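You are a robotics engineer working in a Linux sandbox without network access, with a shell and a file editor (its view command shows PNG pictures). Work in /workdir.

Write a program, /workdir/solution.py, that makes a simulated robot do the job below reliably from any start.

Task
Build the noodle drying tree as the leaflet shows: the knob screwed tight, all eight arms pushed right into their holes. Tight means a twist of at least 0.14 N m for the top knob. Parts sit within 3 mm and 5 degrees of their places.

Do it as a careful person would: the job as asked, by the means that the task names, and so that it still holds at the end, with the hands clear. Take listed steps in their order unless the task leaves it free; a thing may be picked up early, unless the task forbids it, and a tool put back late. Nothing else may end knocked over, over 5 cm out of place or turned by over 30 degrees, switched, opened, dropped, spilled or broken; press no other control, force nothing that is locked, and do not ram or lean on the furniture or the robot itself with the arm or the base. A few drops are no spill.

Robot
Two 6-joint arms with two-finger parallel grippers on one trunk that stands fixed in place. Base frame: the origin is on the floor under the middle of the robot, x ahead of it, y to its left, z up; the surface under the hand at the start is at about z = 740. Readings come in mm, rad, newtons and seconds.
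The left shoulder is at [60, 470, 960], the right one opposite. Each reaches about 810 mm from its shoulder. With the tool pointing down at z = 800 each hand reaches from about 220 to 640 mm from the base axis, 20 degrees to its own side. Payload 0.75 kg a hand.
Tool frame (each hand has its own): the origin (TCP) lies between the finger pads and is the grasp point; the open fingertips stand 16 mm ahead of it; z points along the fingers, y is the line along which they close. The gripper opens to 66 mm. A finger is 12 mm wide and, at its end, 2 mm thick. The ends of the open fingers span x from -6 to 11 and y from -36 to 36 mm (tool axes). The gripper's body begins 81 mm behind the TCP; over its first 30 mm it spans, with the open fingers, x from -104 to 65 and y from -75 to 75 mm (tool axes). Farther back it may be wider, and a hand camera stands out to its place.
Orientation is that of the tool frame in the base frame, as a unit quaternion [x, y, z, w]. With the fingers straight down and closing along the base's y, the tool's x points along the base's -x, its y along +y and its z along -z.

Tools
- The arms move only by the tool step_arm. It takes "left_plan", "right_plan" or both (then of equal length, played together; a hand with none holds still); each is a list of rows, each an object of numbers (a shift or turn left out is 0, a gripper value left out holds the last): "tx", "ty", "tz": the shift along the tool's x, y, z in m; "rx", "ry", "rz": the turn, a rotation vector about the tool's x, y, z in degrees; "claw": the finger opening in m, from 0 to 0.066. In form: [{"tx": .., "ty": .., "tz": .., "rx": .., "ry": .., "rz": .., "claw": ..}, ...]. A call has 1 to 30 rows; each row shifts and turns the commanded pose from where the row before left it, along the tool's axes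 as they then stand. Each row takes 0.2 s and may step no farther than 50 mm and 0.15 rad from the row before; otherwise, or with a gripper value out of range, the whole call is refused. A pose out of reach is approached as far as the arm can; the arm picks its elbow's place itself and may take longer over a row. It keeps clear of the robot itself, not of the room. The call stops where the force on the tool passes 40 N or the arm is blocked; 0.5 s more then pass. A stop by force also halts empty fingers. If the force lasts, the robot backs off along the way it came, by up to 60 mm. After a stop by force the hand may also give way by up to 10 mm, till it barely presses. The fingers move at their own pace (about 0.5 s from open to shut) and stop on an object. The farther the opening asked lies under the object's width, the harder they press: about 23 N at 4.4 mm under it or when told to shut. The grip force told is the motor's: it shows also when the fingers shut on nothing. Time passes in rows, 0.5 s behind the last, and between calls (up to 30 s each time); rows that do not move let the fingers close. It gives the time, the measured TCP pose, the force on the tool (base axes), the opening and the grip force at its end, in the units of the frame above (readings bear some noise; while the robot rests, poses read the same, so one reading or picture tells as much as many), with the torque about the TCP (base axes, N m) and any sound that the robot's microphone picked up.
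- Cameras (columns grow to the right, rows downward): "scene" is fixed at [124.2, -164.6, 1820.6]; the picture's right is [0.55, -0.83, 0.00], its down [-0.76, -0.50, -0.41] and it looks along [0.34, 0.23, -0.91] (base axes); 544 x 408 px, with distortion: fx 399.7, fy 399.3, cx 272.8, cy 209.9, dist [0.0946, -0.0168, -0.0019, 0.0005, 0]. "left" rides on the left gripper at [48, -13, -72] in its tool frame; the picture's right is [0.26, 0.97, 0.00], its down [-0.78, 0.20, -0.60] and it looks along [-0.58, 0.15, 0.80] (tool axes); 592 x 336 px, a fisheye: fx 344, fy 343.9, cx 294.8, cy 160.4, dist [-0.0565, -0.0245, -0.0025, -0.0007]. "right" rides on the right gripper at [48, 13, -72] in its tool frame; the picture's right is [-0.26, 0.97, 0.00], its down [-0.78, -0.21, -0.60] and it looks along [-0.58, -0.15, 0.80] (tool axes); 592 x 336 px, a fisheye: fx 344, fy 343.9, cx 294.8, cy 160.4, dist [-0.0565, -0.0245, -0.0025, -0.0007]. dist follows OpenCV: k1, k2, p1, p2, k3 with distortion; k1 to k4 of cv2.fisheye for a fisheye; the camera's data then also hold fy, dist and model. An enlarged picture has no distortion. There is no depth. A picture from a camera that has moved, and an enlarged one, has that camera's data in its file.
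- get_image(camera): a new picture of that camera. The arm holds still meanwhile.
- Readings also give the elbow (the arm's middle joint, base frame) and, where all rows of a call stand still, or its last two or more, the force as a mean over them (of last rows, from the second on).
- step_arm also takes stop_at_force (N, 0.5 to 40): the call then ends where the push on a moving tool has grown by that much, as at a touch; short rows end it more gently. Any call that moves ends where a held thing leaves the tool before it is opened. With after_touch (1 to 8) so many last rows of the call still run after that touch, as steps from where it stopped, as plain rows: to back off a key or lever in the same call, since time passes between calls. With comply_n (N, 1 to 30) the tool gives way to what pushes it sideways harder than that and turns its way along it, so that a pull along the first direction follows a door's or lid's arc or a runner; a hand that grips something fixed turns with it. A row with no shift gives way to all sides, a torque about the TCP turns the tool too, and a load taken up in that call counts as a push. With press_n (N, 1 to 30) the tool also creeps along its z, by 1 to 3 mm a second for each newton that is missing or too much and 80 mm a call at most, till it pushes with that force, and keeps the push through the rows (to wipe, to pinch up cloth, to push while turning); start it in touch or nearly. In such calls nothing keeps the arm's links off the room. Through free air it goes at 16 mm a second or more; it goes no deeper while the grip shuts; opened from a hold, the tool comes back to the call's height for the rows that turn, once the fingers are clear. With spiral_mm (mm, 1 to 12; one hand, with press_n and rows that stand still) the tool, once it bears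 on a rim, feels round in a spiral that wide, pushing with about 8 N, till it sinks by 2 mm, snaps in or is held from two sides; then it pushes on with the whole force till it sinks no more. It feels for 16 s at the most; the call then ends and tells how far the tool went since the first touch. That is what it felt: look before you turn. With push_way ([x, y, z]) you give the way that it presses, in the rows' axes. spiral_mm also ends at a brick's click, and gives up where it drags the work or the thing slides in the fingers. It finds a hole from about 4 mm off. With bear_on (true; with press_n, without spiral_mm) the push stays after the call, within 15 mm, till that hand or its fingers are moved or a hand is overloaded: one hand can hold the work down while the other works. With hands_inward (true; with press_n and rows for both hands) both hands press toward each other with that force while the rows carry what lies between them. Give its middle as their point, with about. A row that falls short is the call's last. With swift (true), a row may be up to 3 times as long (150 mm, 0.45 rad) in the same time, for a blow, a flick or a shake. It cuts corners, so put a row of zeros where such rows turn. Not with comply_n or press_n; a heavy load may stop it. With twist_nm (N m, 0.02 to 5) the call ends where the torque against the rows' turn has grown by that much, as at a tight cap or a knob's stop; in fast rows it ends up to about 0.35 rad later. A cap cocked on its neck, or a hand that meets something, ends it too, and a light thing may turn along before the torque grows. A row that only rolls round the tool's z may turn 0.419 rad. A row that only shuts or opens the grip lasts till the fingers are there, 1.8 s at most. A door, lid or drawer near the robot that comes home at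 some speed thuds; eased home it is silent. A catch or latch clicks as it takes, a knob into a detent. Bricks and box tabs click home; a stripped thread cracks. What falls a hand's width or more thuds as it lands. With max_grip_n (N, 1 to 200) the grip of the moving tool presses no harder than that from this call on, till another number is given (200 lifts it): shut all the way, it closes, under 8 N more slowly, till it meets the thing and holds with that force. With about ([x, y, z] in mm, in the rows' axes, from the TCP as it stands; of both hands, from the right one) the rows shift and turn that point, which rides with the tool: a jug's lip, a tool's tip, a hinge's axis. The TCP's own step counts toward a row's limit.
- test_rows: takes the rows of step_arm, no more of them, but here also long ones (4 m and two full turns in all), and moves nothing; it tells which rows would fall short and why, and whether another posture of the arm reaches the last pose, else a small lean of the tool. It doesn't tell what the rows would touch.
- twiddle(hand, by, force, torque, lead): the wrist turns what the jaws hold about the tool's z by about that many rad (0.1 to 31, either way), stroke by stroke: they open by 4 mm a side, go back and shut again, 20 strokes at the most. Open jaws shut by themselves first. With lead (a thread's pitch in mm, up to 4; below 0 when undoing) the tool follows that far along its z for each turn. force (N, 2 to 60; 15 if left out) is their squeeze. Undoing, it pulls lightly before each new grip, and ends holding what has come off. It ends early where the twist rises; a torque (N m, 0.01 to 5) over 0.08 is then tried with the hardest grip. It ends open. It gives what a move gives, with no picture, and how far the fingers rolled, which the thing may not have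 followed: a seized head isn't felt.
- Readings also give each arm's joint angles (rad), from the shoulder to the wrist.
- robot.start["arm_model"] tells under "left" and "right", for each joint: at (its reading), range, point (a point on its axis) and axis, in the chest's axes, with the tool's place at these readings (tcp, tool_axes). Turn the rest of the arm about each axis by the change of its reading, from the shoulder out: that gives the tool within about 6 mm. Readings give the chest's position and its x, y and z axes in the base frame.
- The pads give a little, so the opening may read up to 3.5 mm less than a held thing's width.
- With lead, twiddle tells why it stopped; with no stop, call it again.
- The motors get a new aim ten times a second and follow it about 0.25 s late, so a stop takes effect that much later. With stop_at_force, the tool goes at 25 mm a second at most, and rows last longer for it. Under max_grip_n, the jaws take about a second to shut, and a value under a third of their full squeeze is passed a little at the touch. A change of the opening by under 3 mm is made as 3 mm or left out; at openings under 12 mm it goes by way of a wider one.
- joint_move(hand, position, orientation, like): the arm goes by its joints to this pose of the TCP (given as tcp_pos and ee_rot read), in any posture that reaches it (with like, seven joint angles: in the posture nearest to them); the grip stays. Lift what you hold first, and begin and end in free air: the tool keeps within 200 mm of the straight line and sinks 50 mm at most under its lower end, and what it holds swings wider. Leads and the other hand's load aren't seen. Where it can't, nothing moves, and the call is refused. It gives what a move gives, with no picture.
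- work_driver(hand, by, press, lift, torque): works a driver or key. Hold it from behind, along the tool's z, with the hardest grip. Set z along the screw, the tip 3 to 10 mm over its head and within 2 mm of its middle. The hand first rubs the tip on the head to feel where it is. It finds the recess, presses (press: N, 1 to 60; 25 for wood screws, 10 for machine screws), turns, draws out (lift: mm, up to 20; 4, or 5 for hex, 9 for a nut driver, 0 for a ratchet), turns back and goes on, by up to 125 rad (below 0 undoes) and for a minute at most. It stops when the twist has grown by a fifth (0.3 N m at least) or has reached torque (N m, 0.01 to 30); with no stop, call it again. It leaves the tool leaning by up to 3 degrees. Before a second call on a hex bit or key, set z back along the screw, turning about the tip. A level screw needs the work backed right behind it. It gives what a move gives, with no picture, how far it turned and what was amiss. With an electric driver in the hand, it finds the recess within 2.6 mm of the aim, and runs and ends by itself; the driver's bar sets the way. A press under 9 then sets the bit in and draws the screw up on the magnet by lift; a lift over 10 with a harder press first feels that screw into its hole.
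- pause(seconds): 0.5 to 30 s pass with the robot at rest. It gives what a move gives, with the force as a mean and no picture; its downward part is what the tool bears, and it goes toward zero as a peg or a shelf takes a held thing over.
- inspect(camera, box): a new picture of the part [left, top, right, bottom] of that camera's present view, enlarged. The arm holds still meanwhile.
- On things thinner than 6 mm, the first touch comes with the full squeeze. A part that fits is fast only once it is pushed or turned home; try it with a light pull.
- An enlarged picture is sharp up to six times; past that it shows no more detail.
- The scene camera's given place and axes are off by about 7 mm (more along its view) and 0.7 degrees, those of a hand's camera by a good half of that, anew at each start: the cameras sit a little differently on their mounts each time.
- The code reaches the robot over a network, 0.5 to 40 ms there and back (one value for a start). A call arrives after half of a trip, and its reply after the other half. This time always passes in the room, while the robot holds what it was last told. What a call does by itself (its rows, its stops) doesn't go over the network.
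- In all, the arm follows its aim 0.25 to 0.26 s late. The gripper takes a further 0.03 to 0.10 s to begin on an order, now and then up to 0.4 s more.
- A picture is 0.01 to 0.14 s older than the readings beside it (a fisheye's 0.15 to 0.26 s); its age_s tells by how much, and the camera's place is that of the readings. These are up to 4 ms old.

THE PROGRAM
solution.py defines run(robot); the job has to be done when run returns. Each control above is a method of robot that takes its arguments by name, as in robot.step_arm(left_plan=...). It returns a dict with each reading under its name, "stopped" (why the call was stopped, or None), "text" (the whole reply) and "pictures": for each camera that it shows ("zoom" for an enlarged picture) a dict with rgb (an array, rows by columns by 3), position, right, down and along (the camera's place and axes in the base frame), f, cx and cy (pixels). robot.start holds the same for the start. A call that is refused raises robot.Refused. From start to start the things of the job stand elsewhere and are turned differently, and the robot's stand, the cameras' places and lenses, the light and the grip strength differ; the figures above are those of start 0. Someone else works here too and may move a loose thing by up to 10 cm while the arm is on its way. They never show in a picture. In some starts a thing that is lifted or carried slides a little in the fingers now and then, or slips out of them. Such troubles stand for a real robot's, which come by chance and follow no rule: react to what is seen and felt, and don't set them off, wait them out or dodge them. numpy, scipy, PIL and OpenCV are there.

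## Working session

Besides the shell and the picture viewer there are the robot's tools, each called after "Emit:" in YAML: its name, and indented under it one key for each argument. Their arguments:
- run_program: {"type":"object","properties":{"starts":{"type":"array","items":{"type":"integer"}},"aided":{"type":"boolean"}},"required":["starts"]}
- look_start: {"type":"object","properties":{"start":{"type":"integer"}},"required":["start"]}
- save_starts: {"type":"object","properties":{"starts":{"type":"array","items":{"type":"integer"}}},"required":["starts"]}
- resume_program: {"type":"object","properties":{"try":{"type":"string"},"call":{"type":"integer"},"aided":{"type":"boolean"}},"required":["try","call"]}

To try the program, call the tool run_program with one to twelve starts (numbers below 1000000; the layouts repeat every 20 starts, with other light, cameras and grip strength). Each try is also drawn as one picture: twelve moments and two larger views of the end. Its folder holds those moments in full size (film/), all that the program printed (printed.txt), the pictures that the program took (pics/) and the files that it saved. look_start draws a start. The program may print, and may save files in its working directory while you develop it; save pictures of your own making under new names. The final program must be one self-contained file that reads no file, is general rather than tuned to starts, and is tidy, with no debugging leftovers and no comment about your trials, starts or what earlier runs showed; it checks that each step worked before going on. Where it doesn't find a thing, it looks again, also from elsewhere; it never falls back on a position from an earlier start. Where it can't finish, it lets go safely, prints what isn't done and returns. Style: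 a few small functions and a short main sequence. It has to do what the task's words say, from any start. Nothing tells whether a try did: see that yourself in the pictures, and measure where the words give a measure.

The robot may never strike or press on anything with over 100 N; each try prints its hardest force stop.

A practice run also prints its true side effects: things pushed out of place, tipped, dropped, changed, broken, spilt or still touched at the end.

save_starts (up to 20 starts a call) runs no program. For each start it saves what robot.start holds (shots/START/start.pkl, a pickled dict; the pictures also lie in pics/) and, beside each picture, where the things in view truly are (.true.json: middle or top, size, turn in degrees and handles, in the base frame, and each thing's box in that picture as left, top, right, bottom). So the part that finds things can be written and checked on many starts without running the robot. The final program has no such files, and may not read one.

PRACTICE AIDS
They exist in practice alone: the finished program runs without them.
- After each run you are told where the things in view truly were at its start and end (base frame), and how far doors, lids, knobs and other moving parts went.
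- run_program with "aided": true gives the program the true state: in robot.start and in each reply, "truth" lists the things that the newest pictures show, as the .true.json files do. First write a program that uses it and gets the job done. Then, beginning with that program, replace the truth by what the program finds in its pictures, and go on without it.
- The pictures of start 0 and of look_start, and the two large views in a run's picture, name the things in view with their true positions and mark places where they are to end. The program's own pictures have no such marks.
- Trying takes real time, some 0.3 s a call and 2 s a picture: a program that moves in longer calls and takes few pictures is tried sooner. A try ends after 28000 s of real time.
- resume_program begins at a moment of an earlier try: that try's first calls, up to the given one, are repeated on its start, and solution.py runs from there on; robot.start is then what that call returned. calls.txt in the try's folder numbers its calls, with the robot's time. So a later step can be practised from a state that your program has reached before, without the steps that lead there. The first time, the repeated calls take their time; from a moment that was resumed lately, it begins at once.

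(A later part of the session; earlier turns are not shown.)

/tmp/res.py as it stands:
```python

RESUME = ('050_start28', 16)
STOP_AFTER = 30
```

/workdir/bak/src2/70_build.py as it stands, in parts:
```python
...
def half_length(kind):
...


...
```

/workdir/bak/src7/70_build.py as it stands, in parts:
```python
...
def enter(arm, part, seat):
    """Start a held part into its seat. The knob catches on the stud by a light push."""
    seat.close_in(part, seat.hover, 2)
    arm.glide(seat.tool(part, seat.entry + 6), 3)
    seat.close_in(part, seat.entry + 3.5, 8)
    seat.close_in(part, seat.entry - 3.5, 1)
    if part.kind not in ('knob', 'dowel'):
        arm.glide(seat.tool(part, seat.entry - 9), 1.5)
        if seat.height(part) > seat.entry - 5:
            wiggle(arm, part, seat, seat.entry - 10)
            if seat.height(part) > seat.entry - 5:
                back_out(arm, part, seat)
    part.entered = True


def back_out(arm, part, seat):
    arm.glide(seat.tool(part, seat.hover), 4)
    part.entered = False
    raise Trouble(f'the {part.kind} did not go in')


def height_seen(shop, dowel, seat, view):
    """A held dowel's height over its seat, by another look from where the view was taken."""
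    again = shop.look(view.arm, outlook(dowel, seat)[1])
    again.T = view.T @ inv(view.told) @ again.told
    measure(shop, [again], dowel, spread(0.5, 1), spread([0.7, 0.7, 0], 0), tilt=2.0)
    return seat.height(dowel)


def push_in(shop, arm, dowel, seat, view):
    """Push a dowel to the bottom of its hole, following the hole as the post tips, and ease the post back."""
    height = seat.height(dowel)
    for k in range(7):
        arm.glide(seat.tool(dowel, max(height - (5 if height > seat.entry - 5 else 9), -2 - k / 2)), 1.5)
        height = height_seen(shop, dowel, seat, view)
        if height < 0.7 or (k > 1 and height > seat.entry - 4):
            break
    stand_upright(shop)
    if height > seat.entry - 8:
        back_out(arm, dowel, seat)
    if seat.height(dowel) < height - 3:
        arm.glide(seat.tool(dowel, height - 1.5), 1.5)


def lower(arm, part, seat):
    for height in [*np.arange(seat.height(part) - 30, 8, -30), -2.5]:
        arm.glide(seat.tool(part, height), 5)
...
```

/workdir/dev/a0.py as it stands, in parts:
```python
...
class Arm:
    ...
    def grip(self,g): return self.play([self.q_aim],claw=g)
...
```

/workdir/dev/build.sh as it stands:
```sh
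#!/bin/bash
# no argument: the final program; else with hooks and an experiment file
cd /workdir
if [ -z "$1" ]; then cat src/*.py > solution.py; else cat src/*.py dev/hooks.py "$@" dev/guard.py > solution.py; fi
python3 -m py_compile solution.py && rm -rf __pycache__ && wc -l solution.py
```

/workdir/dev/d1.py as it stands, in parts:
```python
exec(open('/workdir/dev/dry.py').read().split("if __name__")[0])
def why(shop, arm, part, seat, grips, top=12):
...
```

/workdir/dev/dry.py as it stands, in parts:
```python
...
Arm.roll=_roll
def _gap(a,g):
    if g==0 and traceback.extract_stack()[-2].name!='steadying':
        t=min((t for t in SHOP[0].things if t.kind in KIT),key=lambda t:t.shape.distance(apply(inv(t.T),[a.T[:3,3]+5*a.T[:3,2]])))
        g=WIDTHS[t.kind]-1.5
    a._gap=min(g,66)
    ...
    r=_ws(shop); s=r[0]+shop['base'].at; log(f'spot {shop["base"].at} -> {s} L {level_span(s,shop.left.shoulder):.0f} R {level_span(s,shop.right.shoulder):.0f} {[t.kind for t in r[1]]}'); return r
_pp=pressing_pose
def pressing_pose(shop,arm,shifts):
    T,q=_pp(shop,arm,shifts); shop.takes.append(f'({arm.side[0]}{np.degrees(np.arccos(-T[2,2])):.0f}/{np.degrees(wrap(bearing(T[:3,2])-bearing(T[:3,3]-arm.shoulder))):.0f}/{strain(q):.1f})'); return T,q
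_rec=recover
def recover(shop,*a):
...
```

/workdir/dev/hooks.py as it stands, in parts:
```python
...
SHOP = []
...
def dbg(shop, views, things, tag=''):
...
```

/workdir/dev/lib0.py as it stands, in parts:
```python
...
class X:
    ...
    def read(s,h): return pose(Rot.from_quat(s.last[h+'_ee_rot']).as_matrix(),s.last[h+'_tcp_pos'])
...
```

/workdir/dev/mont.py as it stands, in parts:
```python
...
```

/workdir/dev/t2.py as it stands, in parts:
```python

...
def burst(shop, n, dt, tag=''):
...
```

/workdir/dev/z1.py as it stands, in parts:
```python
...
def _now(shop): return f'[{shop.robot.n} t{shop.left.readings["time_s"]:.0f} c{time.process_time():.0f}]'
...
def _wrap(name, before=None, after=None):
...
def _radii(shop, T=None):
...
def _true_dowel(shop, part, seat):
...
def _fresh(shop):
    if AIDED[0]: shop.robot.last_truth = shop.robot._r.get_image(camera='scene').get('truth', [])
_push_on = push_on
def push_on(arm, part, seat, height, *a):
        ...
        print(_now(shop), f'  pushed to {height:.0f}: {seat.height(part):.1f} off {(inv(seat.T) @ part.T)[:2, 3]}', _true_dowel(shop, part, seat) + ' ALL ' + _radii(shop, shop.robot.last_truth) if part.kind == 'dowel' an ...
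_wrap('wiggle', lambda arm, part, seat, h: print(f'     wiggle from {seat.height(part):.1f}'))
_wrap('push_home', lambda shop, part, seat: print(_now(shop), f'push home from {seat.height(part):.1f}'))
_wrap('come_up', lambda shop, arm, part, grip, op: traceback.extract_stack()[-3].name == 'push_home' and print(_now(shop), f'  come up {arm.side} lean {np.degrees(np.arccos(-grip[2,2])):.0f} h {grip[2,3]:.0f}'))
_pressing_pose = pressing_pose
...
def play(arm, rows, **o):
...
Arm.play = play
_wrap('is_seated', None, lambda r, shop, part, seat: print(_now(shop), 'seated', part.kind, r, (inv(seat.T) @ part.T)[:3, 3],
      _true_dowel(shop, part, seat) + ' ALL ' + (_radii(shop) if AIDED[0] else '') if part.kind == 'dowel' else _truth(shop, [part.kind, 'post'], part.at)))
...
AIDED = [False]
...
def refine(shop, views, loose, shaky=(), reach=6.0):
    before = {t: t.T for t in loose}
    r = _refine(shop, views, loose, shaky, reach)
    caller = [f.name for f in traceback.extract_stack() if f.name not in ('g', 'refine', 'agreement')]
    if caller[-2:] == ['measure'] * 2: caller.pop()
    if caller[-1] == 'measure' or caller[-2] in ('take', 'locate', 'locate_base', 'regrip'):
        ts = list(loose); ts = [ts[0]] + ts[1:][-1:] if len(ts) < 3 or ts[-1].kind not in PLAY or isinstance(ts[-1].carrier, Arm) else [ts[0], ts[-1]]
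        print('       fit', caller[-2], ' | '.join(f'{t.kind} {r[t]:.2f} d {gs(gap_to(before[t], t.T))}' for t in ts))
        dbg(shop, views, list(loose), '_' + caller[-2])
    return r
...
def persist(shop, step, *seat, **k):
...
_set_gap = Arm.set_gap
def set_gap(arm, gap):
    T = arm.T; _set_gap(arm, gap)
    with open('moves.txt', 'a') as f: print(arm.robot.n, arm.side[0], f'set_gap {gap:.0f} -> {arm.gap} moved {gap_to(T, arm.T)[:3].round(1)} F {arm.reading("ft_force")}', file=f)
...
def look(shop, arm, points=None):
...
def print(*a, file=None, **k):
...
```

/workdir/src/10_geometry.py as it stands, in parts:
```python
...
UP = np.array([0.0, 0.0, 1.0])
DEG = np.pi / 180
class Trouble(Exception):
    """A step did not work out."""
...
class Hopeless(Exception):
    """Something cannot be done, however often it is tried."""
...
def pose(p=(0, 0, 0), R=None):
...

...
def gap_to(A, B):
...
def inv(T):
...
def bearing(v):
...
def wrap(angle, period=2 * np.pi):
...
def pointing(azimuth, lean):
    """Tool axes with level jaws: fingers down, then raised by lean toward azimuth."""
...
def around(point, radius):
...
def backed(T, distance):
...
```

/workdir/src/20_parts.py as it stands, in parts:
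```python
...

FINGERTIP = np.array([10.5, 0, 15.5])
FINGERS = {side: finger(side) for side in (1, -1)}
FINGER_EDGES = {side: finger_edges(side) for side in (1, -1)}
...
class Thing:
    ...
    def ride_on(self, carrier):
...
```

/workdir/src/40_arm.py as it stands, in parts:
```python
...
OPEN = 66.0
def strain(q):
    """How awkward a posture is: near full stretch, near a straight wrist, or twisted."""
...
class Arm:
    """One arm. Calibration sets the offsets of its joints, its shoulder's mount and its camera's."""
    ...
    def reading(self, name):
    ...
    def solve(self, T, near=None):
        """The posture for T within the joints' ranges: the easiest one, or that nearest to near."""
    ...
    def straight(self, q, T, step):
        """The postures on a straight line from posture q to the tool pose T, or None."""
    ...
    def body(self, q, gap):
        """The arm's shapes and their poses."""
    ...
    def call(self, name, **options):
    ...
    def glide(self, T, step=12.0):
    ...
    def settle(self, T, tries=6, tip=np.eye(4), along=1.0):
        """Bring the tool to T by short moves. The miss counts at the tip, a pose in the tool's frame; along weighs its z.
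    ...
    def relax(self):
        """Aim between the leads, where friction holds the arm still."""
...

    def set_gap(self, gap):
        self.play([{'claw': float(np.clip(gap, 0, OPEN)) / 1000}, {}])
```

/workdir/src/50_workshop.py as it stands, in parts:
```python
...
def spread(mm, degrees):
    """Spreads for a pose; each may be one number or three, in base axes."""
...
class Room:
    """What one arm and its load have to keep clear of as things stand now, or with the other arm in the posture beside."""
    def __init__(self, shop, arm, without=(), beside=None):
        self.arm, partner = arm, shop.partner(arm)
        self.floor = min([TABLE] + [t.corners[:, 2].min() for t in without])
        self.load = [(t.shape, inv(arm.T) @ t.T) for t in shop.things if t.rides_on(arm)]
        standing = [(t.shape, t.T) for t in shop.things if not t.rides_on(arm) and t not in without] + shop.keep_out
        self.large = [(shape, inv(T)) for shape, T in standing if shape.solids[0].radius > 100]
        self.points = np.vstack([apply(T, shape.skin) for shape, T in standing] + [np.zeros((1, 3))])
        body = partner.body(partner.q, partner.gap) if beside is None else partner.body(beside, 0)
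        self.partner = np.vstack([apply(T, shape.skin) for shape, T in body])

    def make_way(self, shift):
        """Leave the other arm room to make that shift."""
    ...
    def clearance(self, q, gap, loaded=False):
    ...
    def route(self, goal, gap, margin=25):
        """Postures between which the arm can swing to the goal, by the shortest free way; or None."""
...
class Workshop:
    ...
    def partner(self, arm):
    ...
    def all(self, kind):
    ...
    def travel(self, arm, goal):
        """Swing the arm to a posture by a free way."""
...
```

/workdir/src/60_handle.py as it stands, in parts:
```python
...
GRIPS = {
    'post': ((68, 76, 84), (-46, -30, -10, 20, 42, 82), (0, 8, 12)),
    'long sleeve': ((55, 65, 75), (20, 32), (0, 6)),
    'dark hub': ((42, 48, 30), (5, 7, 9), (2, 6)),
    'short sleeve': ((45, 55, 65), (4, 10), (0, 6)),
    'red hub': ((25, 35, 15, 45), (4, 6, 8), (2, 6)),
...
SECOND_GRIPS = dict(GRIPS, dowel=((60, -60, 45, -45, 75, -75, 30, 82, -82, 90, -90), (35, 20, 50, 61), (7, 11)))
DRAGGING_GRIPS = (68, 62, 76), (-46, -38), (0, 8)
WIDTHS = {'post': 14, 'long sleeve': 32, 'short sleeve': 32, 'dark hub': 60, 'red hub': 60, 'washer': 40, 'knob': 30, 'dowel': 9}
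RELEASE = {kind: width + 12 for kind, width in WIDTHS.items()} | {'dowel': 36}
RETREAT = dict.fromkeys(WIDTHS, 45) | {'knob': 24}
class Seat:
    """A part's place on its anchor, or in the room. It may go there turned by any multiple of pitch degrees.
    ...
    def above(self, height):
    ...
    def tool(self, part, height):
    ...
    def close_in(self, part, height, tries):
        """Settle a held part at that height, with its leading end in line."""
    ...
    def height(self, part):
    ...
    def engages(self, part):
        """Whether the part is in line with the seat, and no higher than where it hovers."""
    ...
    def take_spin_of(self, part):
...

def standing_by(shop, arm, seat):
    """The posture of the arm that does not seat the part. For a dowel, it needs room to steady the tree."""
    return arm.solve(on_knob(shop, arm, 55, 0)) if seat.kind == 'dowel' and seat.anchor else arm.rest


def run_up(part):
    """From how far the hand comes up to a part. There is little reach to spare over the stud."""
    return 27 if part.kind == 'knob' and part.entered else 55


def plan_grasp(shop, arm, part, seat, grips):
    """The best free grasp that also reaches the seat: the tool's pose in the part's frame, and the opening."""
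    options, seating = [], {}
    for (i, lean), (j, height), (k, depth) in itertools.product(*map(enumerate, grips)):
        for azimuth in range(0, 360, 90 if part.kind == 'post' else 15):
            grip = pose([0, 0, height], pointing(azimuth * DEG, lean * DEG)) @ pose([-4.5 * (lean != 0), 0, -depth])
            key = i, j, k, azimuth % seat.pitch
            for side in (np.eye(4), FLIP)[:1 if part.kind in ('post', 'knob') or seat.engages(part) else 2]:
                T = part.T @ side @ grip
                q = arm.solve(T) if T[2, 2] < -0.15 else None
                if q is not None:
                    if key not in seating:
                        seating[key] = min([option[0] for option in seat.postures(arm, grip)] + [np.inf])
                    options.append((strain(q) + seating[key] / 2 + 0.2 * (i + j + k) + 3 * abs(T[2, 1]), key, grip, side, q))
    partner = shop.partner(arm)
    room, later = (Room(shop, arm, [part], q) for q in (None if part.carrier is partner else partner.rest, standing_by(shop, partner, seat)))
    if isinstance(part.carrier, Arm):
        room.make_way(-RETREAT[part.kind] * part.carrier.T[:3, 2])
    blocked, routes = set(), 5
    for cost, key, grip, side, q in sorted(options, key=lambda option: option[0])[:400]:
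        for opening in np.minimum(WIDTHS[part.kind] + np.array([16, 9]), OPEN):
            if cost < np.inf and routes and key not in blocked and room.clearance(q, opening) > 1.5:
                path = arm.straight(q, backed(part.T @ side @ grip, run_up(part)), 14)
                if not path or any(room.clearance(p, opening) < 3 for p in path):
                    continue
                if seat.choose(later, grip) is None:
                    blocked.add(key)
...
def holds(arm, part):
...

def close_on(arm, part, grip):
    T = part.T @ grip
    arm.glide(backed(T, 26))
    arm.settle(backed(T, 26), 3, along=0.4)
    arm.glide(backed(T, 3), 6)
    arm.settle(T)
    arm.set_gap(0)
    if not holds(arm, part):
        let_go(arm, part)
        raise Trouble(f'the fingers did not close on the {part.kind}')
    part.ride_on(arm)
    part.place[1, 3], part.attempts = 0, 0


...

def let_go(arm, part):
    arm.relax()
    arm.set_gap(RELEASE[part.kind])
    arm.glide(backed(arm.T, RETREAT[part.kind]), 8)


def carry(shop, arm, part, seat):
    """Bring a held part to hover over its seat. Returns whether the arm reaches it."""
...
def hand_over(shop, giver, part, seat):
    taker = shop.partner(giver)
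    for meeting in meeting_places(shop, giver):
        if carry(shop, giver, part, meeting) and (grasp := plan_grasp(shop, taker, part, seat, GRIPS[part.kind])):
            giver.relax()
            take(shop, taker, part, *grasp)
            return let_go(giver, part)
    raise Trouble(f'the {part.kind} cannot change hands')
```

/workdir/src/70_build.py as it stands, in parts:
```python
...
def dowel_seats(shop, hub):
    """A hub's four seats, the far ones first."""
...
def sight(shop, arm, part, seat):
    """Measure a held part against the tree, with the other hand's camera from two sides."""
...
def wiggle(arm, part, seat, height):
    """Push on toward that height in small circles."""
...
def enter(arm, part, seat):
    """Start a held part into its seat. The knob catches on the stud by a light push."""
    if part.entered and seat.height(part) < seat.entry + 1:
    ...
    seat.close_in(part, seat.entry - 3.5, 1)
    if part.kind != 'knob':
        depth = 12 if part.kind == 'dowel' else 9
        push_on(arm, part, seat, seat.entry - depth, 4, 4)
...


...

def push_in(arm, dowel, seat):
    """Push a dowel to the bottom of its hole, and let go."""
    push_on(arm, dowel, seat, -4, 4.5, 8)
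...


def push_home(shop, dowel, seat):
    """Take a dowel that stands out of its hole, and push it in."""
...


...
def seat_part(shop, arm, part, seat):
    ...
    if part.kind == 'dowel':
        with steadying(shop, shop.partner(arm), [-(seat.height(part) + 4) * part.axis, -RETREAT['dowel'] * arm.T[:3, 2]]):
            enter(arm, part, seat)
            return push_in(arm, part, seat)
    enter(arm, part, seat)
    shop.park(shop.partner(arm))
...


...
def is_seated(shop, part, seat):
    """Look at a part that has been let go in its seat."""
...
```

```bash
cd /workdir; cat > /tmp/x.py <<'EOF'

def on_knob(shop, arm, lean, aside):
    at = shop['knob'].at + 2 * UP
    return pose(at, pointing(bearing(at - arm.shoulder) + aside * DEG, lean * DEG)) @ pose([-4.5, 0, -8])
def holding_pose(shop, arm, shifts):
    room, options = Room(shop, arm), []
    for shift in shifts: room.make_way(shift)
    for lean, aside in itertools.product(range(35, 76, 10), range(-90, 91, 15)):
        T = on_knob(shop, arm, lean, aside); q = arm.solve(T)
        if q is not None and (back := arm.straight(q, backed(T, 40), 14)):
            options.append((strain(q) + abs(lean - 45) / 60 + abs(aside) / 90, T, [q] + back, lean, aside))
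    for _, T, path, lean, aside in sorted(options, key=lambda option: option[0]):
        if all(room.clearance(q, 46) > 2 for q in path) and room.route(path[-1], 46, 12):
            print('hold', lean, aside); return T, path[-1]
    raise Hopeless('no hold')
def grab(shop, other, T):
    other.glide(backed(T, 22), 6); other.settle(backed(T, 22), 3, along=0.4)
    other.glide(backed(T, 3), 4); other.settle(T); other.relax()
    burst(shop, 1, 0, 'around')
    other.play([{'claw': 0.0}, {}], max_grip_n=10)
    print('  gripped', other.gap, other.reading('grip_force'), gap_to(T, other.T)[:3]); burst(shop, 2, 0.04, 'gripped')
def seat_part(shop, arm, part, seat):
    carry(shop, arm, part, seat)
    seat.take_spin_of(part)
    sight(shop, arm, part, seat)
    other, place, knob = shop.partner(arm), seat.place, shop['knob']
    T, q = holding_pose(shop, other, [-(seat.height(part) + 4) * part.axis, -RETREAT['dowel'] * arm.T[:3, 2]])
    other.set_gap(46); shop.travel(other, q)
    was = knob.T; view = shop.look(other, around(knob.at, 40))
    s = shop.refine([view], {knob: spread([2, 2, 1], 0)})[knob]; dbg(shop, [view], [knob], '_knob')
    print('knob fit', s, knob.at - was[:3, 3]); T = pose(knob.at - was[:3, 3]) @ T; knob.T = was
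    grab(shop, other, T)
    P = other.T
    def note(tag):
        print(f'  {tag} h {seat.height(part):.1f} off {(inv(seat.T) @ part.T)[:2, 3]} holder {gap_to(P, other.T)[:3]} gap {other.gap} F {other.reading("ft_force")} Fins {arm.reading("ft_force") @ part.axis:.1f}')
        burst(shop, 1, 0.0, tag)
    for off in (2, 0), (-2, 0), (0, 2), (0, 0):
        print('offset', off)
        seat.place = place @ pose([*off, 0])
        seat.close_in(part, seat.hover, 2)
        arm.glide(seat.tool(part, seat.entry + 6), 3)
        seat.close_in(part, seat.entry + 3.5, 8); note('before')
        seat.close_in(part, seat.entry - 3.5, 1)
        arm.glide(seat.tool(part, 8), 1.5); note('8')
        if seat.height(part) > 10.5: wiggle(arm, part, seat, 7); note('wiggled')
        if off != (0, 0): arm.glide(seat.tool(part, seat.hover), 2); note('out')
    arm.glide(seat.tool(part, -2.5), 1.5); note('home')
    if seat.height(part) > 3: raise Hopeless('not in')
    S = seat.tool(part, -0.5)
    def cycle(d):
        if arm.gap > 12: arm.settle(S, 2); arm.set_gap(0); note('grip')
        if d: arm.settle(pose(d) @ S, 1); arm.settle(pose(-0.5 * np.array(d)) @ S, 1); note('wiggle')
        arm.relax()
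        arm.play([{'claw': 0.025}])
        burst(shop, 2, 0.04, 'open')
        arm.call('pause', seconds=1.5); note('later')
    for d in (None, [0, 0, 1.], [0.8, -0.8, -1]): cycle(d)
    part.ride_on(seat.anchor); let_go(arm, part)
    for k in range(3):
        other.relax(); other.play([{'claw': 0.046}], max_grip_n=200); burst(shop, 3, 0.04, 'unheld')
        other.call('pause', seconds=2); burst(shop, 1, 0.04, 'later')
        other.glide(backed(T, 30), 6)
        if k < 2: grab(shop, other, pose([1.0 * (1 - 2 * k), 1.0, 0]) @ T)
    raise Hopeless('enough')
clear_hands = lambda shop: None
EOF
dev/build.sh dev/z1.py /tmp/res.py dev/t2.py /tmp/x.py
```

```text
2284 solution.py
```

Emit:
resume_program:
  try: "050_start28"
  call: 1342
  aided: true

```text
start 28: the program ran to its end; ended at 2561 s after 99 calls; force stops 0; side effects: hw tree knob is still touched; hw tree arm7 is still touched; picture: runs/059_start28/film.png
truly, at the start (base frame, mm): weighted tree base middle [488.0, -94.0, 756.0], turned -2.0 degrees; square post middle [494.0, 324.0, 765.0], turned -82.0 degrees; long sleeve middle [589.0, 242.0, 798.0], turned 173.0 degrees; dark hub middle [386.0, 245.0, 760.0], turned 158.0 degrees; short sleeve middle [593.0, 85.0, 768.0], turned -144.0 degrees; red hub middle [413.0, 141.0, 760.0], turned 156.0 degrees; thick washer middle [507.0, 193.0, 752.0], turned 90.0 degrees; dowel arm middle [532.0, -231.0, 762.0], turned -6.0 degrees; dowel arm middle [528.0, -266.0, 762.0], turned -6.0 degrees; dowel arm middle [525.0, -301.0, 762.0], turned -6.0 degrees; dowel arm middle [521.0, -336.0, 762.0], turned -6.0 degrees; dowel arm middle [517.0, -371.0, 762.0], turned -6.0 degrees; dowel arm middle [514.0, -405.0,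 762.0], turned -6.0 degrees; dowel arm middle [510.0, -440.0, 762.0], turned -6.0 degrees; dowel arm middle [506.0, -475.0, 762.0], turned -6.0 degrees; top knob middle [449.0, 58.0, 762.0], turned 105.0 degrees
truly, at the end (base frame, mm): weighted tree base middle [369.0, -75.0, 756.0], turned -1.0 degrees; long sleeve middle [372.0, -74.0, 823.0], turned -158.0 degrees; dark hub middle [376.0, -71.0, 885.0], turned 88.0 degrees; red hub middle [380.0, -69.0, 949.0], turned 88.0 degrees; thick washer middle [380.0, -68.0, 965.0], turned 124.0 degrees; dowel arm middle [458.0, -77.0, 878.0], turned -4.0 degrees; dowel arm middle [376.0, -153.0, 884.0], turned 90.0 degrees; dowel arm middle [294.0, -67.0, 886.0], turned -3.0 degrees; dowel arm middle [439.0, -13.0, 940.0], turned -136.0 degrees; dowel arm middle [437.0, -130.0, 944.0], turned -48.0 degrees; dowel arm middle [323.0, -8.0, 946.0], turned 133.0 degrees; dowel arm middle [307.0, -135.0, 946.0], turned 42.0 degrees; top knob middle [381.0, -68.0, 985.0], turned 32.0 degrees; dowel board middle [519.0, -355.0, 751.0], turned -96.0 degrees; hub board middle [508.0, 210.0, 751.0], turned -82.0 degrees
Stopped: not in. Not done: arm, last check of the arms.
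```

```bash
cd /workdir; cut -c1-215 runs/059_start28/log.txt | tail -n +6
```

```text
       fit sight base 0.75 d [0.37 0.83 0.21] [-0.   -0.   -0.18] | dowel 0.88 d [-1.89 -1.21  1.24] [-0.04  0.04  0.05]
hold 55 -30
knob fit 0.39415535919675165 [-1.13  1.45  0.22]
  around   -137 h37.6 z951 947/956 t1 |  -48 h 0.1 z945 935/954 t18 |   43 h 0.1 z945 936/954 t108 |  133 h 0.8 z945 935/955 t36 || hub [369.0, -76.0, 948.0] 936/960 y87 t0
  gripped 29.4 8.8 [-0.15 -0.3   0.77]
  gripped  -138 h38.3 z951 946/956 t1 |  -48 h 1.5 z945 936/954 t18 |   44 h-0.7 z945 937/954 t108 |  133 h 0.8 z946 937/955 t36 || hub [370.0, -76.0, 948.0] 936/960 y88 t0
  gripped  -138 h38.3 z951 946/956 t1 |  -48 h 1.5 z945 936/954 t18 |   44 h-0.7 z945 937/954 t108 |  133 h 0.8 z946 937/955 t36 || hub [370.0, -76.0, 948.0] 936/960 y88 t0
offset (2, 0)
  before h 22.8 off [1.01 0.52] holder [0.07 0.08 0.21] gap 29.4 F [-0.8  0.9  0.2] Fins 1.8
  before   -138 h23.5 z945 940/950 t1 |  -48 h 1.5 z945 936/954 t18 |   43 h 0.1 z945 937/954 t108 |  133 h 0.8 z946 937/955 t36 || hub [370.0, -76.0, 948.0] 936/960 y88 t0
  8 h 10.1 off [0.49 0.33] holder [ 7.21  4.32 -0.2 ] gap 29.4 F [ 4.6  2.1 -0.1] Fins 19.0
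  8        -139 h17.9 z946 940/951 t2 |  -48 h 1.5 z945 936/954 t16 |   43 h 0.1 z943 932/954 t107 |  133 h 0.8 z947 939/955 t34 || hub [376.0, -72.0, 948.0] 935/962 y88 t2
  out h 35.1 off [2.85 0.9 ] holder [ 1.56  1.29 -0.09] gap 29.4 F [ 1.2 -1.7  0.6] Fins -13.1
  out      -138 h38.3 z944 937/950 t2 |  -48 h 2.3 z945 936/954 t18 |   43 h-1.3 z945 936/954 t108 |  133 h 0.1 z946 937/955 t35 || hub [372.0, -74.0, 948.0] 936/961 y88 t1
offset (-2, 0)
  before h 23.7 off [-0.43  0.91] holder [0.99 1.   0.1 ] gap 29.4 F [ 0.3 -0.6 -0.1] Fins 5.6
  before   -137 h25.6 z951 944/958 t2 |  -48 h 1.5 z945 936/954 t18 |   43 h 0.1 z945 937/954 t108 |  133 h 0.8 z946 937/955 t36 || hub [371.0, -75.0, 948.0] 936/960 y88 t0
  8 h 9.9 off [2.08 0.11] holder [ 6.4   4.01 -0.1 ] gap 29.4 F [ 5.4 -0.4  0.9] Fins 17.7
  8        -139 h17.9 z949 940/958 t4 |  -48 h 1.5 z945 936/954 t16 |   43 h 0.1 z943 932/954 t107 |  133 h 0.8 z947 938/955 t34 || hub [376.0, -72.0, 948.0] 935/962 y88 t2
  out h 35.8 off [1.9  0.95] holder [ 1.41  1.35 -0.01] gap 29.4 F [ 1.2 -2.6  0.2] Fins -12.8
  out      -137 h39.0 z949 939/959 t5 |  -48 h 2.3 z945 936/954 t18 |   43 h-0.6 z945 936/954 t108 |  133 h 0.1 z946 937/955 t36 || hub [372.0, -74.0, 948.0] 936/960 y88 t0
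offset (0, 2)
  before h 23.7 off [-0.46 -0.26] holder [ 1.02  1.25 -0.12] gap 29.4 F [ 1.9 -1.3  0.4] Fins -6.3
  before   -137 h25.6 z949 939/960 t5 |  -48 h 1.5 z945 936/954 t18 |   43 h 0.1 z945 937/954 t108 |  132 h 0.1 z946 937/955 t36 || hub [371.0, -75.0, 948.0] 936/960 y87 t0
  8 h 10.4 off [2.03 0.78] holder [ 5.83  3.75 -0.22] gap 29.4 F [ 3.   1.9 -0.6] Fins 17.1
  8        -137 h17.0 z947 936/959 t6 |  -48 h 1.5 z945 936/954 t16 |   43 h-0.6 z943 933/954 t107 |  132 h 0.1 z947 938/955 t34 || hub [375.0, -72.0, 948.0] 935/962 y87 t2
  out h 36.4 off [2.4  1.17] holder [ 1.62  1.26 -0.32] gap 29.4 F [ 0.8 -0.6  0.7] Fins -12.3
  out      -136 h39.7 z947 935/959 t6 |  -48 h 2.3 z945 937/954 t18 |   43 h-0.6 z945 936/954 t108 |  133 h 0.8 z946 937/955 t36 || hub [372.0, -74.0, 948.0] 936/960 y87 t0
offset (0, 0)
  before h 22.0 off [0.92 0.32] holder [ 1.01  0.85 -0.11] gap 29.4 F [ 0.6 -0.1  0.1] Fins -5.4
  before   -138 h23.5 z949 935/962 t7 |  -48 h 1.5 z945 937/954 t18 |   43 h 0.1 z945 937/954 t108 |  132 h 0.9 z946 937/955 t36 || hub [371.0, -75.0, 948.0] 936/960 y87 t0
  8 h 10.6 off [1.71 1.18] holder [ 5.53  3.64 -0.22] gap 29.4 F [ 2.2  1.5 -1.3] Fins 16.5
  8        -138 h17.8 z948 934/962 t8 |  -48 h 2.3 z945 936/954 t16 |   43 h-0.6 z943 933/954 t107 |  132 h 0.1 z946 938/955 t34 || hub [375.0, -72.0, 948.0] 935/962 y87 t2
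     wiggle from 10.6
  wiggled h 10.0 off [2.55 0.64] holder [ 5.73  3.74 -0.22] gap 29.4 F [2.3 1.5 0. ] Fins 2.7
  wiggled  -137 h17.1 z948 932/964 t10 |  -48 h 1.5 z945 935/954 t15 |   43 h-0.6 z941 929/954 t107 |  132 h 0.9 z946 937/955 t33 || hub [375.0, -72.0, 949.0] 934/963 y88 t3
  home h 3.2 off [5.51 1.38] holder [11.14  7.23 -0.42] gap 29.4 F [ 3.9  5.1 -0.1] Fins 21.8
  home     -138 h16.4 z946 927/965 t12 |  -47 h 1.5 z944 934/954 t14 |   44 h-0.7 z940 925/954 t107 |  133 h 1.5 z946 937/955 t31 || hub [380.0, -69.0, 949.0] 934/964 y88 t4
Stopped: not in. Not done: arm, last check of the arms.
```

```bash
cd /workdir; ls runs/059_start28/dbg; python3 dev/mont.py 2 600 runs/059_start28/dbg/*_knob.jpg runs/059_start28/dbg/*_0_sight.jpg runs/059_start28/dbg/*_1_sight.jpg runs/059_start28/dbg/*_2_sight.jpg
```

```text
1339_0_locate.jpg
1344_0_take.jpg
1371_0_sight.jpg
1371_1_sight.jpg
1371_2_sight.jpg
1376_0_knob.jpg
```

View /tmp/a.png

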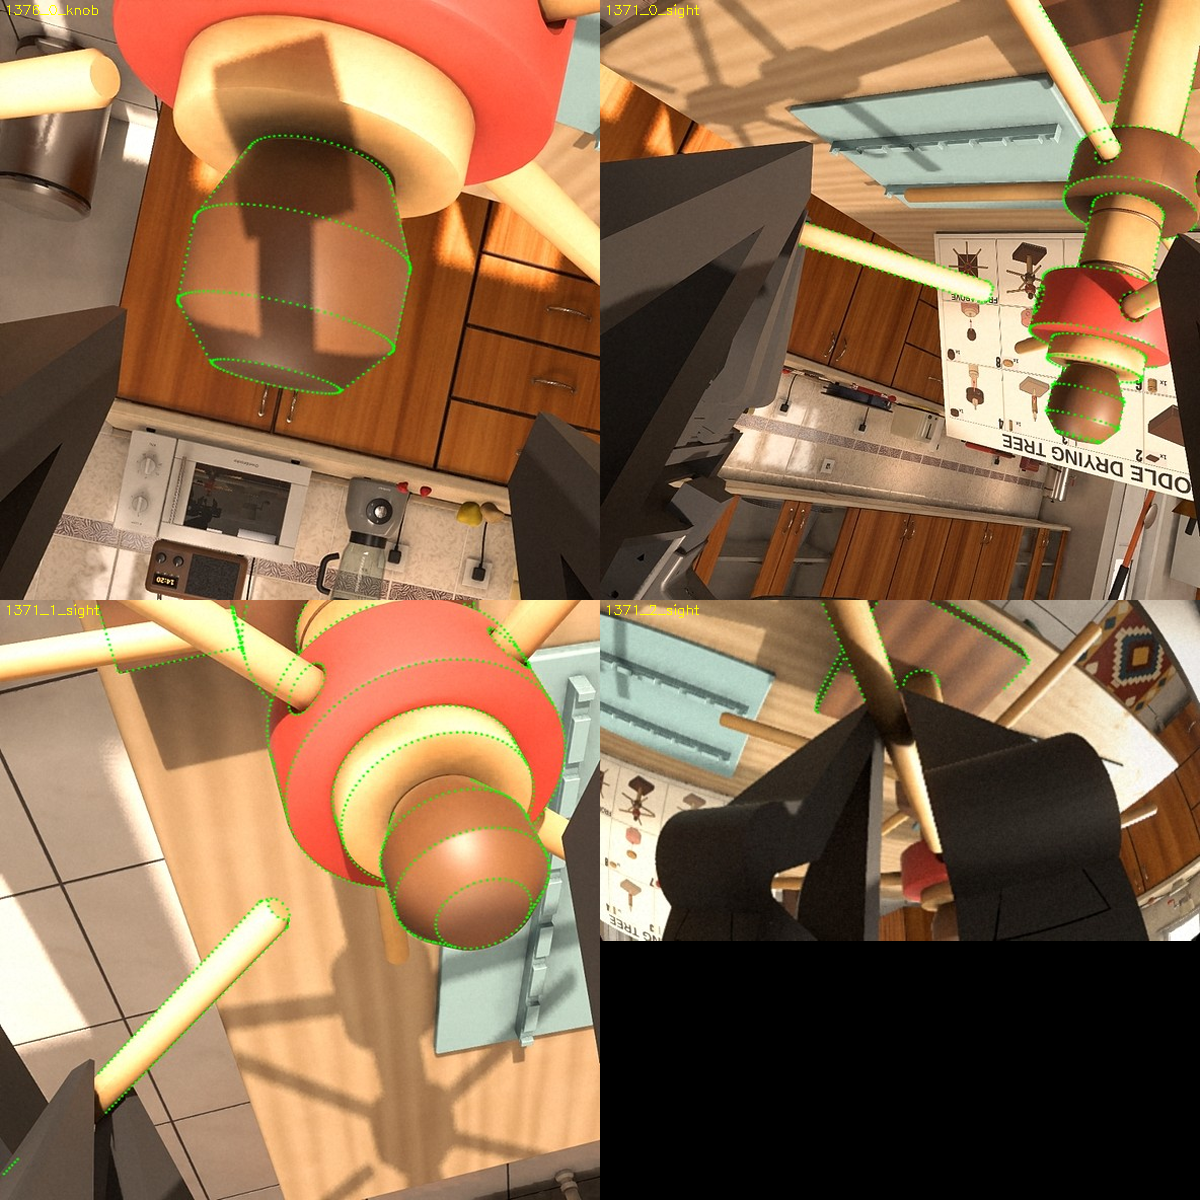

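```bash
cd /workdir; cat > /tmp/ed3.py <<'EOF'
import sys; sys.path.insert(0,'dev'); from sub import sub
sub('20', "FINGERTIP = np.array([10.5, 0, 15.5])\n", "")
sub('40', '''    def set_gap(self, gap):
        self.play([{'claw': float(np.clip(gap, 0, OPEN)) / 1000}, {}])''', '''    def set_gap(self, gap, **options):
        self.play([{'claw': float(np.clip(gap, 0, OPEN)) / 1000}, {}], **options)''')
s = open('src/60_handle.py').read()
a, b = s.index('def on_knob('), s.index('def run_up(part):')
s = s[:a] + '''def standing_by(shop, arm, seat):
    """The posture of the arm that does not seat the part. For a dowel, it needs room to hold the knob."""
    if seat.kind != 'dowel' or seat.anchor is None:
        return arm.rest
    knob = shop['knob'].at
    return arm.solve(backed(pose(knob, pointing(bearing(knob - arm.shoulder), 60 * DEG)), 8))


''' + s[b:]
open('src/60_handle.py', 'w').write(s)
sub('50', "partner.body(beside, 0)", "partner.body(beside, 40)")
sub('60', '''def plan_grasp(shop, arm, part, seat, grips):
    """The best free grasp that also reaches the seat: the tool's pose in the part's frame, and the opening."""
''', '''def plan_grasp(shop, arm, part, seat, grips, shifts=()):
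    """The best free grasp that also reaches the seat: the tool's pose in the part's frame, and the opening.

    The other hand makes these shifts from where it is; with none, it goes out of the way.
    """
''')
sub('60', '''(None if part.carrier is partner else partner.rest, standing_by(shop, partner, seat)))
    if isinstance(part.carrier, Arm):
        room.make_way(-RETREAT[part.kind] * part.carrier.T[:3, 2])
''', '''(None if shifts else partner.rest, standing_by(shop, partner, seat)))
    for shift in shifts:
        room.make_way(shift)
''')
sub('60', '''        if carry(shop, giver, part, meeting) and (grasp := plan_grasp(shop, taker, part, seat, GRIPS[part.kind])):
''', '''        if carry(shop, giver, part, meeting) and (grasp := plan_grasp(shop, taker, part, seat, GRIPS[part.kind], [retreat(giver, part)])):
''')
sub('60', '''def close_on(arm, part, grip):
    T = part.T @ grip
    arm.glide(backed(T, 26))
    arm.settle(backed(T, 26), 3, along=0.4)
    arm.glide(backed(T, 3), 6)
    arm.settle(T)
    arm.set_gap(0)
''', '''def reach(arm, T):
    arm.glide(backed(T, 26))
    arm.settle(backed(T, 26), 3, along=0.4)
    arm.glide(backed(T, 3), 6)
    arm.settle(T)


def close_on(arm, part, grip):
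    reach(arm, part.T @ grip)
    arm.set_gap(0)
''')
sub('60', '''def let_go(arm, part):
    arm.relax()
    arm.set_gap(RELEASE[part.kind])
    arm.glide(backed(arm.T, RETREAT[part.kind]), 8)
''', '''def retreat(arm, part):
    return -RETREAT[part.kind] * arm.T[:3, 2]


def let_go(arm, part, **options):
    arm.relax()
    arm.set_gap(RELEASE[part.kind], **options)
    arm.glide(pose(retreat(arm, part)) @ arm.T, 8)
''')
sub('60', "DRAGGING_GRIPS = (68, 62, 76), (-46, -38), (0, 8)\n", "DRAGGING_GRIPS = (68, 62, 76), (-46, -38), (0, 8)\nSTEADYING_GRIPS = (48, 60, 36, 72), (2,), (8,)\n")
s = open('src/70_build.py').read()
a, b = s.index("    if part.kind != 'knob':\n        depth = 12"), s.index('def push_home(')
s = s[:a] + '''    if part.kind not in ('knob', 'dowel'):
        arm.glide(seat.tool(part, seat.entry - 9), 1.5)
        if seat.height(part) > seat.entry - 5:
            wiggle(arm, part, seat, seat.entry - 10)
            if seat.height(part) > seat.entry - 5:
                back_out(arm, part, seat)
    part.entered = True


def back_out(arm, part, seat):
    arm.glide(seat.tool(part, seat.hover), 4)
    part.entered = False
    raise Trouble(f'the {part.kind} did not go in')


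@contextmanager
def steadying(shop, arm, shifts):
    """Hold the knob, too lightly to turn it, while the other hand makes these shifts.

    The post is loose in the base: left free, it tips under the lightest push and rocks the arms out of their holes.
    """
    knob, post, place = shop['knob'], shop['post'], shop['post'].place
    grasp = plan_grasp(shop, arm, knob, Seat('knob', None, knob.T, 0, 0, 360), STEADYING_GRIPS, shifts)
    if grasp is None:
        raise Trouble(f'the {arm.side} hand cannot reach the knob')
    top = {shop[kind]: spread(0, 0) for kind in ('red hub', 'washer', 'knob')}
    found = shop.refine([come_up(shop, arm, knob, *grasp)], {post: spread([3, 3, 1], 0), **top})
    T, post.place = knob.T @ grasp[0], place
    if max(found.values()) < 0.25:
        raise Trouble('the top of the tree is not seen where it should be')
    try:
        reach(arm, T)
        arm.relax()
        arm.set_gap(0, max_grip_n=10)
        if not holds(arm, knob):
            raise Trouble('the fingers did not close on the knob')
        yield
    finally:
        arm.settle(T, 3)
        let_go(arm, knob, max_grip_n=200)


def push_in(shop, arm, dowel, seat):
    """Push a dowel to the bottom of its hole, and let go. The hand on the knob tells how far the tree gives way."""
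    holder, foot = shop.partner(arm), shop['post'].at[2] - half_length('post')
    start, lever = holder.T, (seat.T[2, 3] - foot) / (shop['knob'].at[2] - foot)

    def push(goals, enough):
        for goal in goals:
            arm.glide(seat.tool(dowel, goal), 1.5)
            height = seat.height(dowel) - lever * gap_to(start, holder.T)[:3] @ seat.T[:3, 2]
            if height < enough:
                break
        return height

    enter(arm, dowel, seat)
    if (seat.height(dowel) > 11 and push((9, 4), 12) > 12) or push((-3, -6), 0.8) > 4:
        back_out(arm, dowel, seat)
    dowel.ride_on(seat.anchor)
    let_go(arm, dowel)


''' + s[b:]
open('src/70_build.py', 'w').write(s)
sub('70', "        push_in(arm, dowel, seat)\n", "        push_in(shop, arm, dowel, seat)\n")
sub('70', '''-RETREAT['dowel'] * arm.T[:3, 2]]):
            enter(arm, part, seat)
            return push_in(arm, part, seat)
''', '''retreat(arm, part)]):
            return push_in(shop, arm, part, seat)
''')
# dev
s = open('dev/z1.py').read()
a, b = s.index("_push_on = push_on"), s.index("_wrap('wiggle'")
s = s[:a] + '''_glide = Arm.glide
def glide(arm, T, step=12.0):
    _glide(arm, T, step)
    f = sys._getframe(1)
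    if f.f_code.co_name == 'push':
        shop, v = SHOP[0], f.f_locals; seat, part = v['seat'], v['dowel']; give = gap_to(v['start'], v['holder'].T)[:3]; _fresh(shop)
        print(_now(shop), f'  pushed to {v["goal"]:.0f}: {seat.height(part) - v["lever"] * give @ seat.T[:3, 2]:.1f} read {seat.height(part):.1f} off {(inv(seat.T) @ part.T)[:2, 3]} give {give}',
              _true_dowel(shop, part, seat)[:20] + ' ALL ' + _radii(shop, shop.robot.last_truth) if AIDED[0] else '')
Arm.glide = glide
''' + s[b:]
a, b = s.index("_wrap('come_up'"), s.index("_wrap('is_seated'")
s = s[:a] + '''_wrap('come_up', lambda shop, arm, part, grip, op: traceback.extract_stack()[-3].name != 'take' and print(_now(shop), f'  come up {part.kind} {arm.side} lean {np.degrees(np.arccos(-grip[2,2])):.0f} h {grip[2,3]:.0f}'))
''' + s[b:]
s = s.replace("caller[-2] in ('take', 'locate', 'locate_base', 'regrip'):", "caller[-2] in ('take', 'locate', 'locate_base', 'regrip') or caller[-1] in ('steadying', 'push_home'):\n        if caller[-1] in ('steadying', 'push_home'): caller.append('')")
s = s.replace("def set_gap(arm, gap):\n    T = arm.T; _set_gap(arm, gap)", "def set_gap(arm, gap, **o):\n    T = arm.T; _set_gap(arm, gap, **o)")
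open('dev/z1.py', 'w').write(s)
s = open('dev/dry.py').read()
a, b = s.index("_pp=pressing_pose"), s.index("_rec=recover")
s = s[:a] + '''_cu=come_up
def come_up(shop,arm,part,grip,opening):
    if traceback.extract_stack()[-2].name=='steadying':
        T=part.T@grip; shop.takes.append(f'({np.degrees(np.arccos(-T[2,2])):.0f}/{np.degrees(wrap(bearing(T[:3,2])-bearing(T[:3,3]-arm.shoulder))):.0f})')
    return _cu(shop,arm,part,grip,opening)
''' + s[b:]
s = s.replace("def _gap(a,g):\n    if g==0 and traceback.extract_stack()[-2].name!='steadying':", "def _gap(a,g,**o):\n    if g==0:")
open('dev/dry.py', 'w').write(s)
EOF
python3 /tmp/ed3.py; grep -n "reach" src/*.py | grep -v "reach=\|reaches\|#\|\"\"\"" | head -30
```

```text
src/30_vision.py:91:    def edges_near(self, pixels, normals, reach):
src/30_vision.py:93:        steps = np.arange(-np.ceil(reach) - 2, np.ceil(reach) + 3)
src/30_vision.py:166:                seen.append((i, points, pixels, normals, *view.edges_near(pixels, normals, reach)))
src/30_vision.py:181:        for width in reach * np.array([0.6, 0.5, 0.4, 0.35, 0.3, 0.3]):
src/40_arm.py:144:            if reply['stopped'] or 'out of reach' in reply['text']:
src/40_arm.py:146:                raise Trouble(f"the {self.side} arm fell short: {reply['stopped'] or 'out of reach'}")
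src/40_arm.py:173:            raise Trouble(f'out of reach for the {self.side} arm')
src/55_search.py:71:    return shop.refine(views, {thing: play}, [view for view in views if view.model is None and len(views) > 1], reach)[thing]
src/55_search.py:110:    if agreement(shop, views, thing, spread([4, 4, 0.8], [0.7, 0.7, 5]), reach) < least:
src/60_handle.py:154:def reach(arm, T):
src/60_handle.py:162:    reach(arm, part.T @ grip)
src/70_build.py:110:        raise Trouble(f'the {arm.side} hand cannot reach the knob')
src/70_build.py:117:        reach(arm, T)
src/70_build.py:307:    reach, near = np.minimum(left, right + 10), base.at[0] + shifts[:, 0]
src/70_build.py:309:    cost = reach.clip(490) + 3 * (reach - 525).clip(0) + 0.3 * np.maximum(left, right) + 2 * (left - 630).clip(0) + 1.5 * overhang
```

```bash
cd /workdir; cat > /tmp/ed4.py <<'EOF'
import sys; sys.path.insert(0,'dev'); from sub import sub
sub('60', "def reach(arm, T):\n", 'def move_in(arm, T):\n')
sub('60', "    reach(arm, part.T @ grip)", "    move_in(arm, part.T @ grip)")
sub('70', "        reach(arm, T)", "        move_in(arm, T)")
sub('70', "    dowel.ride_on(seat.anchor)\n    let_go(arm, dowel)\n", "    dowel.ride_on(seat.anchor)\n    dowel.T = seat.above(0)\n    let_go(arm, dowel)\n")
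EOF
python3 /tmp/ed4.py; (STOP=1 REPAIR=1 python3 dev/dry.py 8 0 1 3 4 5 6 7 10 16 18 2 9 11 12 13 14 15 17 19 > /tmp/dry.txt 2>&1 &) 
cat > /tmp/x.py <<'EOF'

_let_go = let_go
def let_go(arm, part, **o):
    burst(SHOP[0], 1, 0.0, 'holding')
    arm.relax(); arm.set_gap(RELEASE[part.kind], **o)
    burst(SHOP[0], 3, 0.04, 'open ' + part.kind[:3])
    arm.glide(pose(retreat(arm, part)) @ arm.T, 8)
    burst(SHOP[0], 2, 0.04, 'away')
def build(shop):
    seats = dowel_seats(shop, 'red hub')
    shop.step_no = shop.skip
    persist(shop, mount, seats[-1])
    for seat in seats + seats[:2]:
        dowel = next(t for t in shop.all('dowel') if seat.engages(t))
        is_seated(shop, dowel, seat)
        try: push_home(shop, dowel, seat)
        except Trouble as t: print('trouble', t)
    raise Hopeless('enough')
    yield
EOF
dev/build.sh dev/z1.py /tmp/res.py dev/t2.py /tmp/x.py
```

```text
2240 solution.py
```

Emit:
resume_program:
  try: "050_start28"
  call: 1342
  aided: true

```text
start 28: the program ran to its end; ended at 2983 s after 284 calls; force stops 0; side effects: none; picture: runs/060_start28/film.png
truly, at the start (base frame, mm): weighted tree base middle [488.0, -94.0, 756.0], turned -2.0 degrees; square post middle [494.0, 324.0, 765.0], turned -82.0 degrees; long sleeve middle [589.0, 242.0, 798.0], turned 173.0 degrees; dark hub middle [386.0, 245.0, 760.0], turned 158.0 degrees; short sleeve middle [593.0, 85.0, 768.0], turned -144.0 degrees; red hub middle [413.0, 141.0, 760.0], turned 156.0 degrees; thick washer middle [507.0, 193.0, 752.0], turned 90.0 degrees; dowel arm middle [532.0, -231.0, 762.0], turned -6.0 degrees; dowel arm middle [528.0, -266.0, 762.0], turned -6.0 degrees; dowel arm middle [525.0, -301.0, 762.0], turned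 -6.0 degrees; dowel arm middle [521.0, -336.0, 762.0], turned -6.0 degrees; dowel arm middle [517.0, -371.0, 762.0], turned -6.0 degrees; dowel arm middle [514.0, -405.0, 762.0], turned -6.0 degrees; dowel arm middle [510.0, -440.0, 762.0], turned -6.0 degrees; dowel arm middle [506.0, -475.0, 762.0], turned -6.0 degrees; top knob middle [449.0, 58.0, 762.0], turned 105.0 degrees
truly, at the end (base frame, mm): weighted tree base middle [369.0, -76.0, 756.0], turned -1.0 degrees; long sleeve middle [369.0, -76.0, 822.0], turned -157.0 degrees; dark hub middle [369.0, -75.0, 884.0], turned 89.0 degrees; red hub middle [369.0, -76.0, 948.0], turned 89.0 degrees; thick washer middle [369.0, -75.0, 964.0], turned 125.0 degrees; dowel arm middle [451.0, -80.0, 881.0], turned -4.0 degrees; dowel arm middle [372.0, 6.0, 881.0], turned 88.0 degrees; dowel arm middle [370.0, -157.0, 881.0], turned 91.0 degrees; dowel arm middle [287.0, -72.0, 881.0], turned -3.0 degrees; dowel arm middle [427.0, -19.0, 945.0], turned -136.0 degrees; dowel arm middle [612.0, 25.0, 744.0], turned -39.0 degrees; dowel arm middle [331.0, -28.0, 833.0], turned 158.0 degrees; top knob middle [369.0, -75.0, 984.0], turned 32.0 degrees
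Stopped: it did not work out in many tries. Not done: post, long sleeve, dark hub, short sleeve, red hub, washer, knob, arm, arm, arm, arm, arm, arm, arm, arm, last check of the arms.
```

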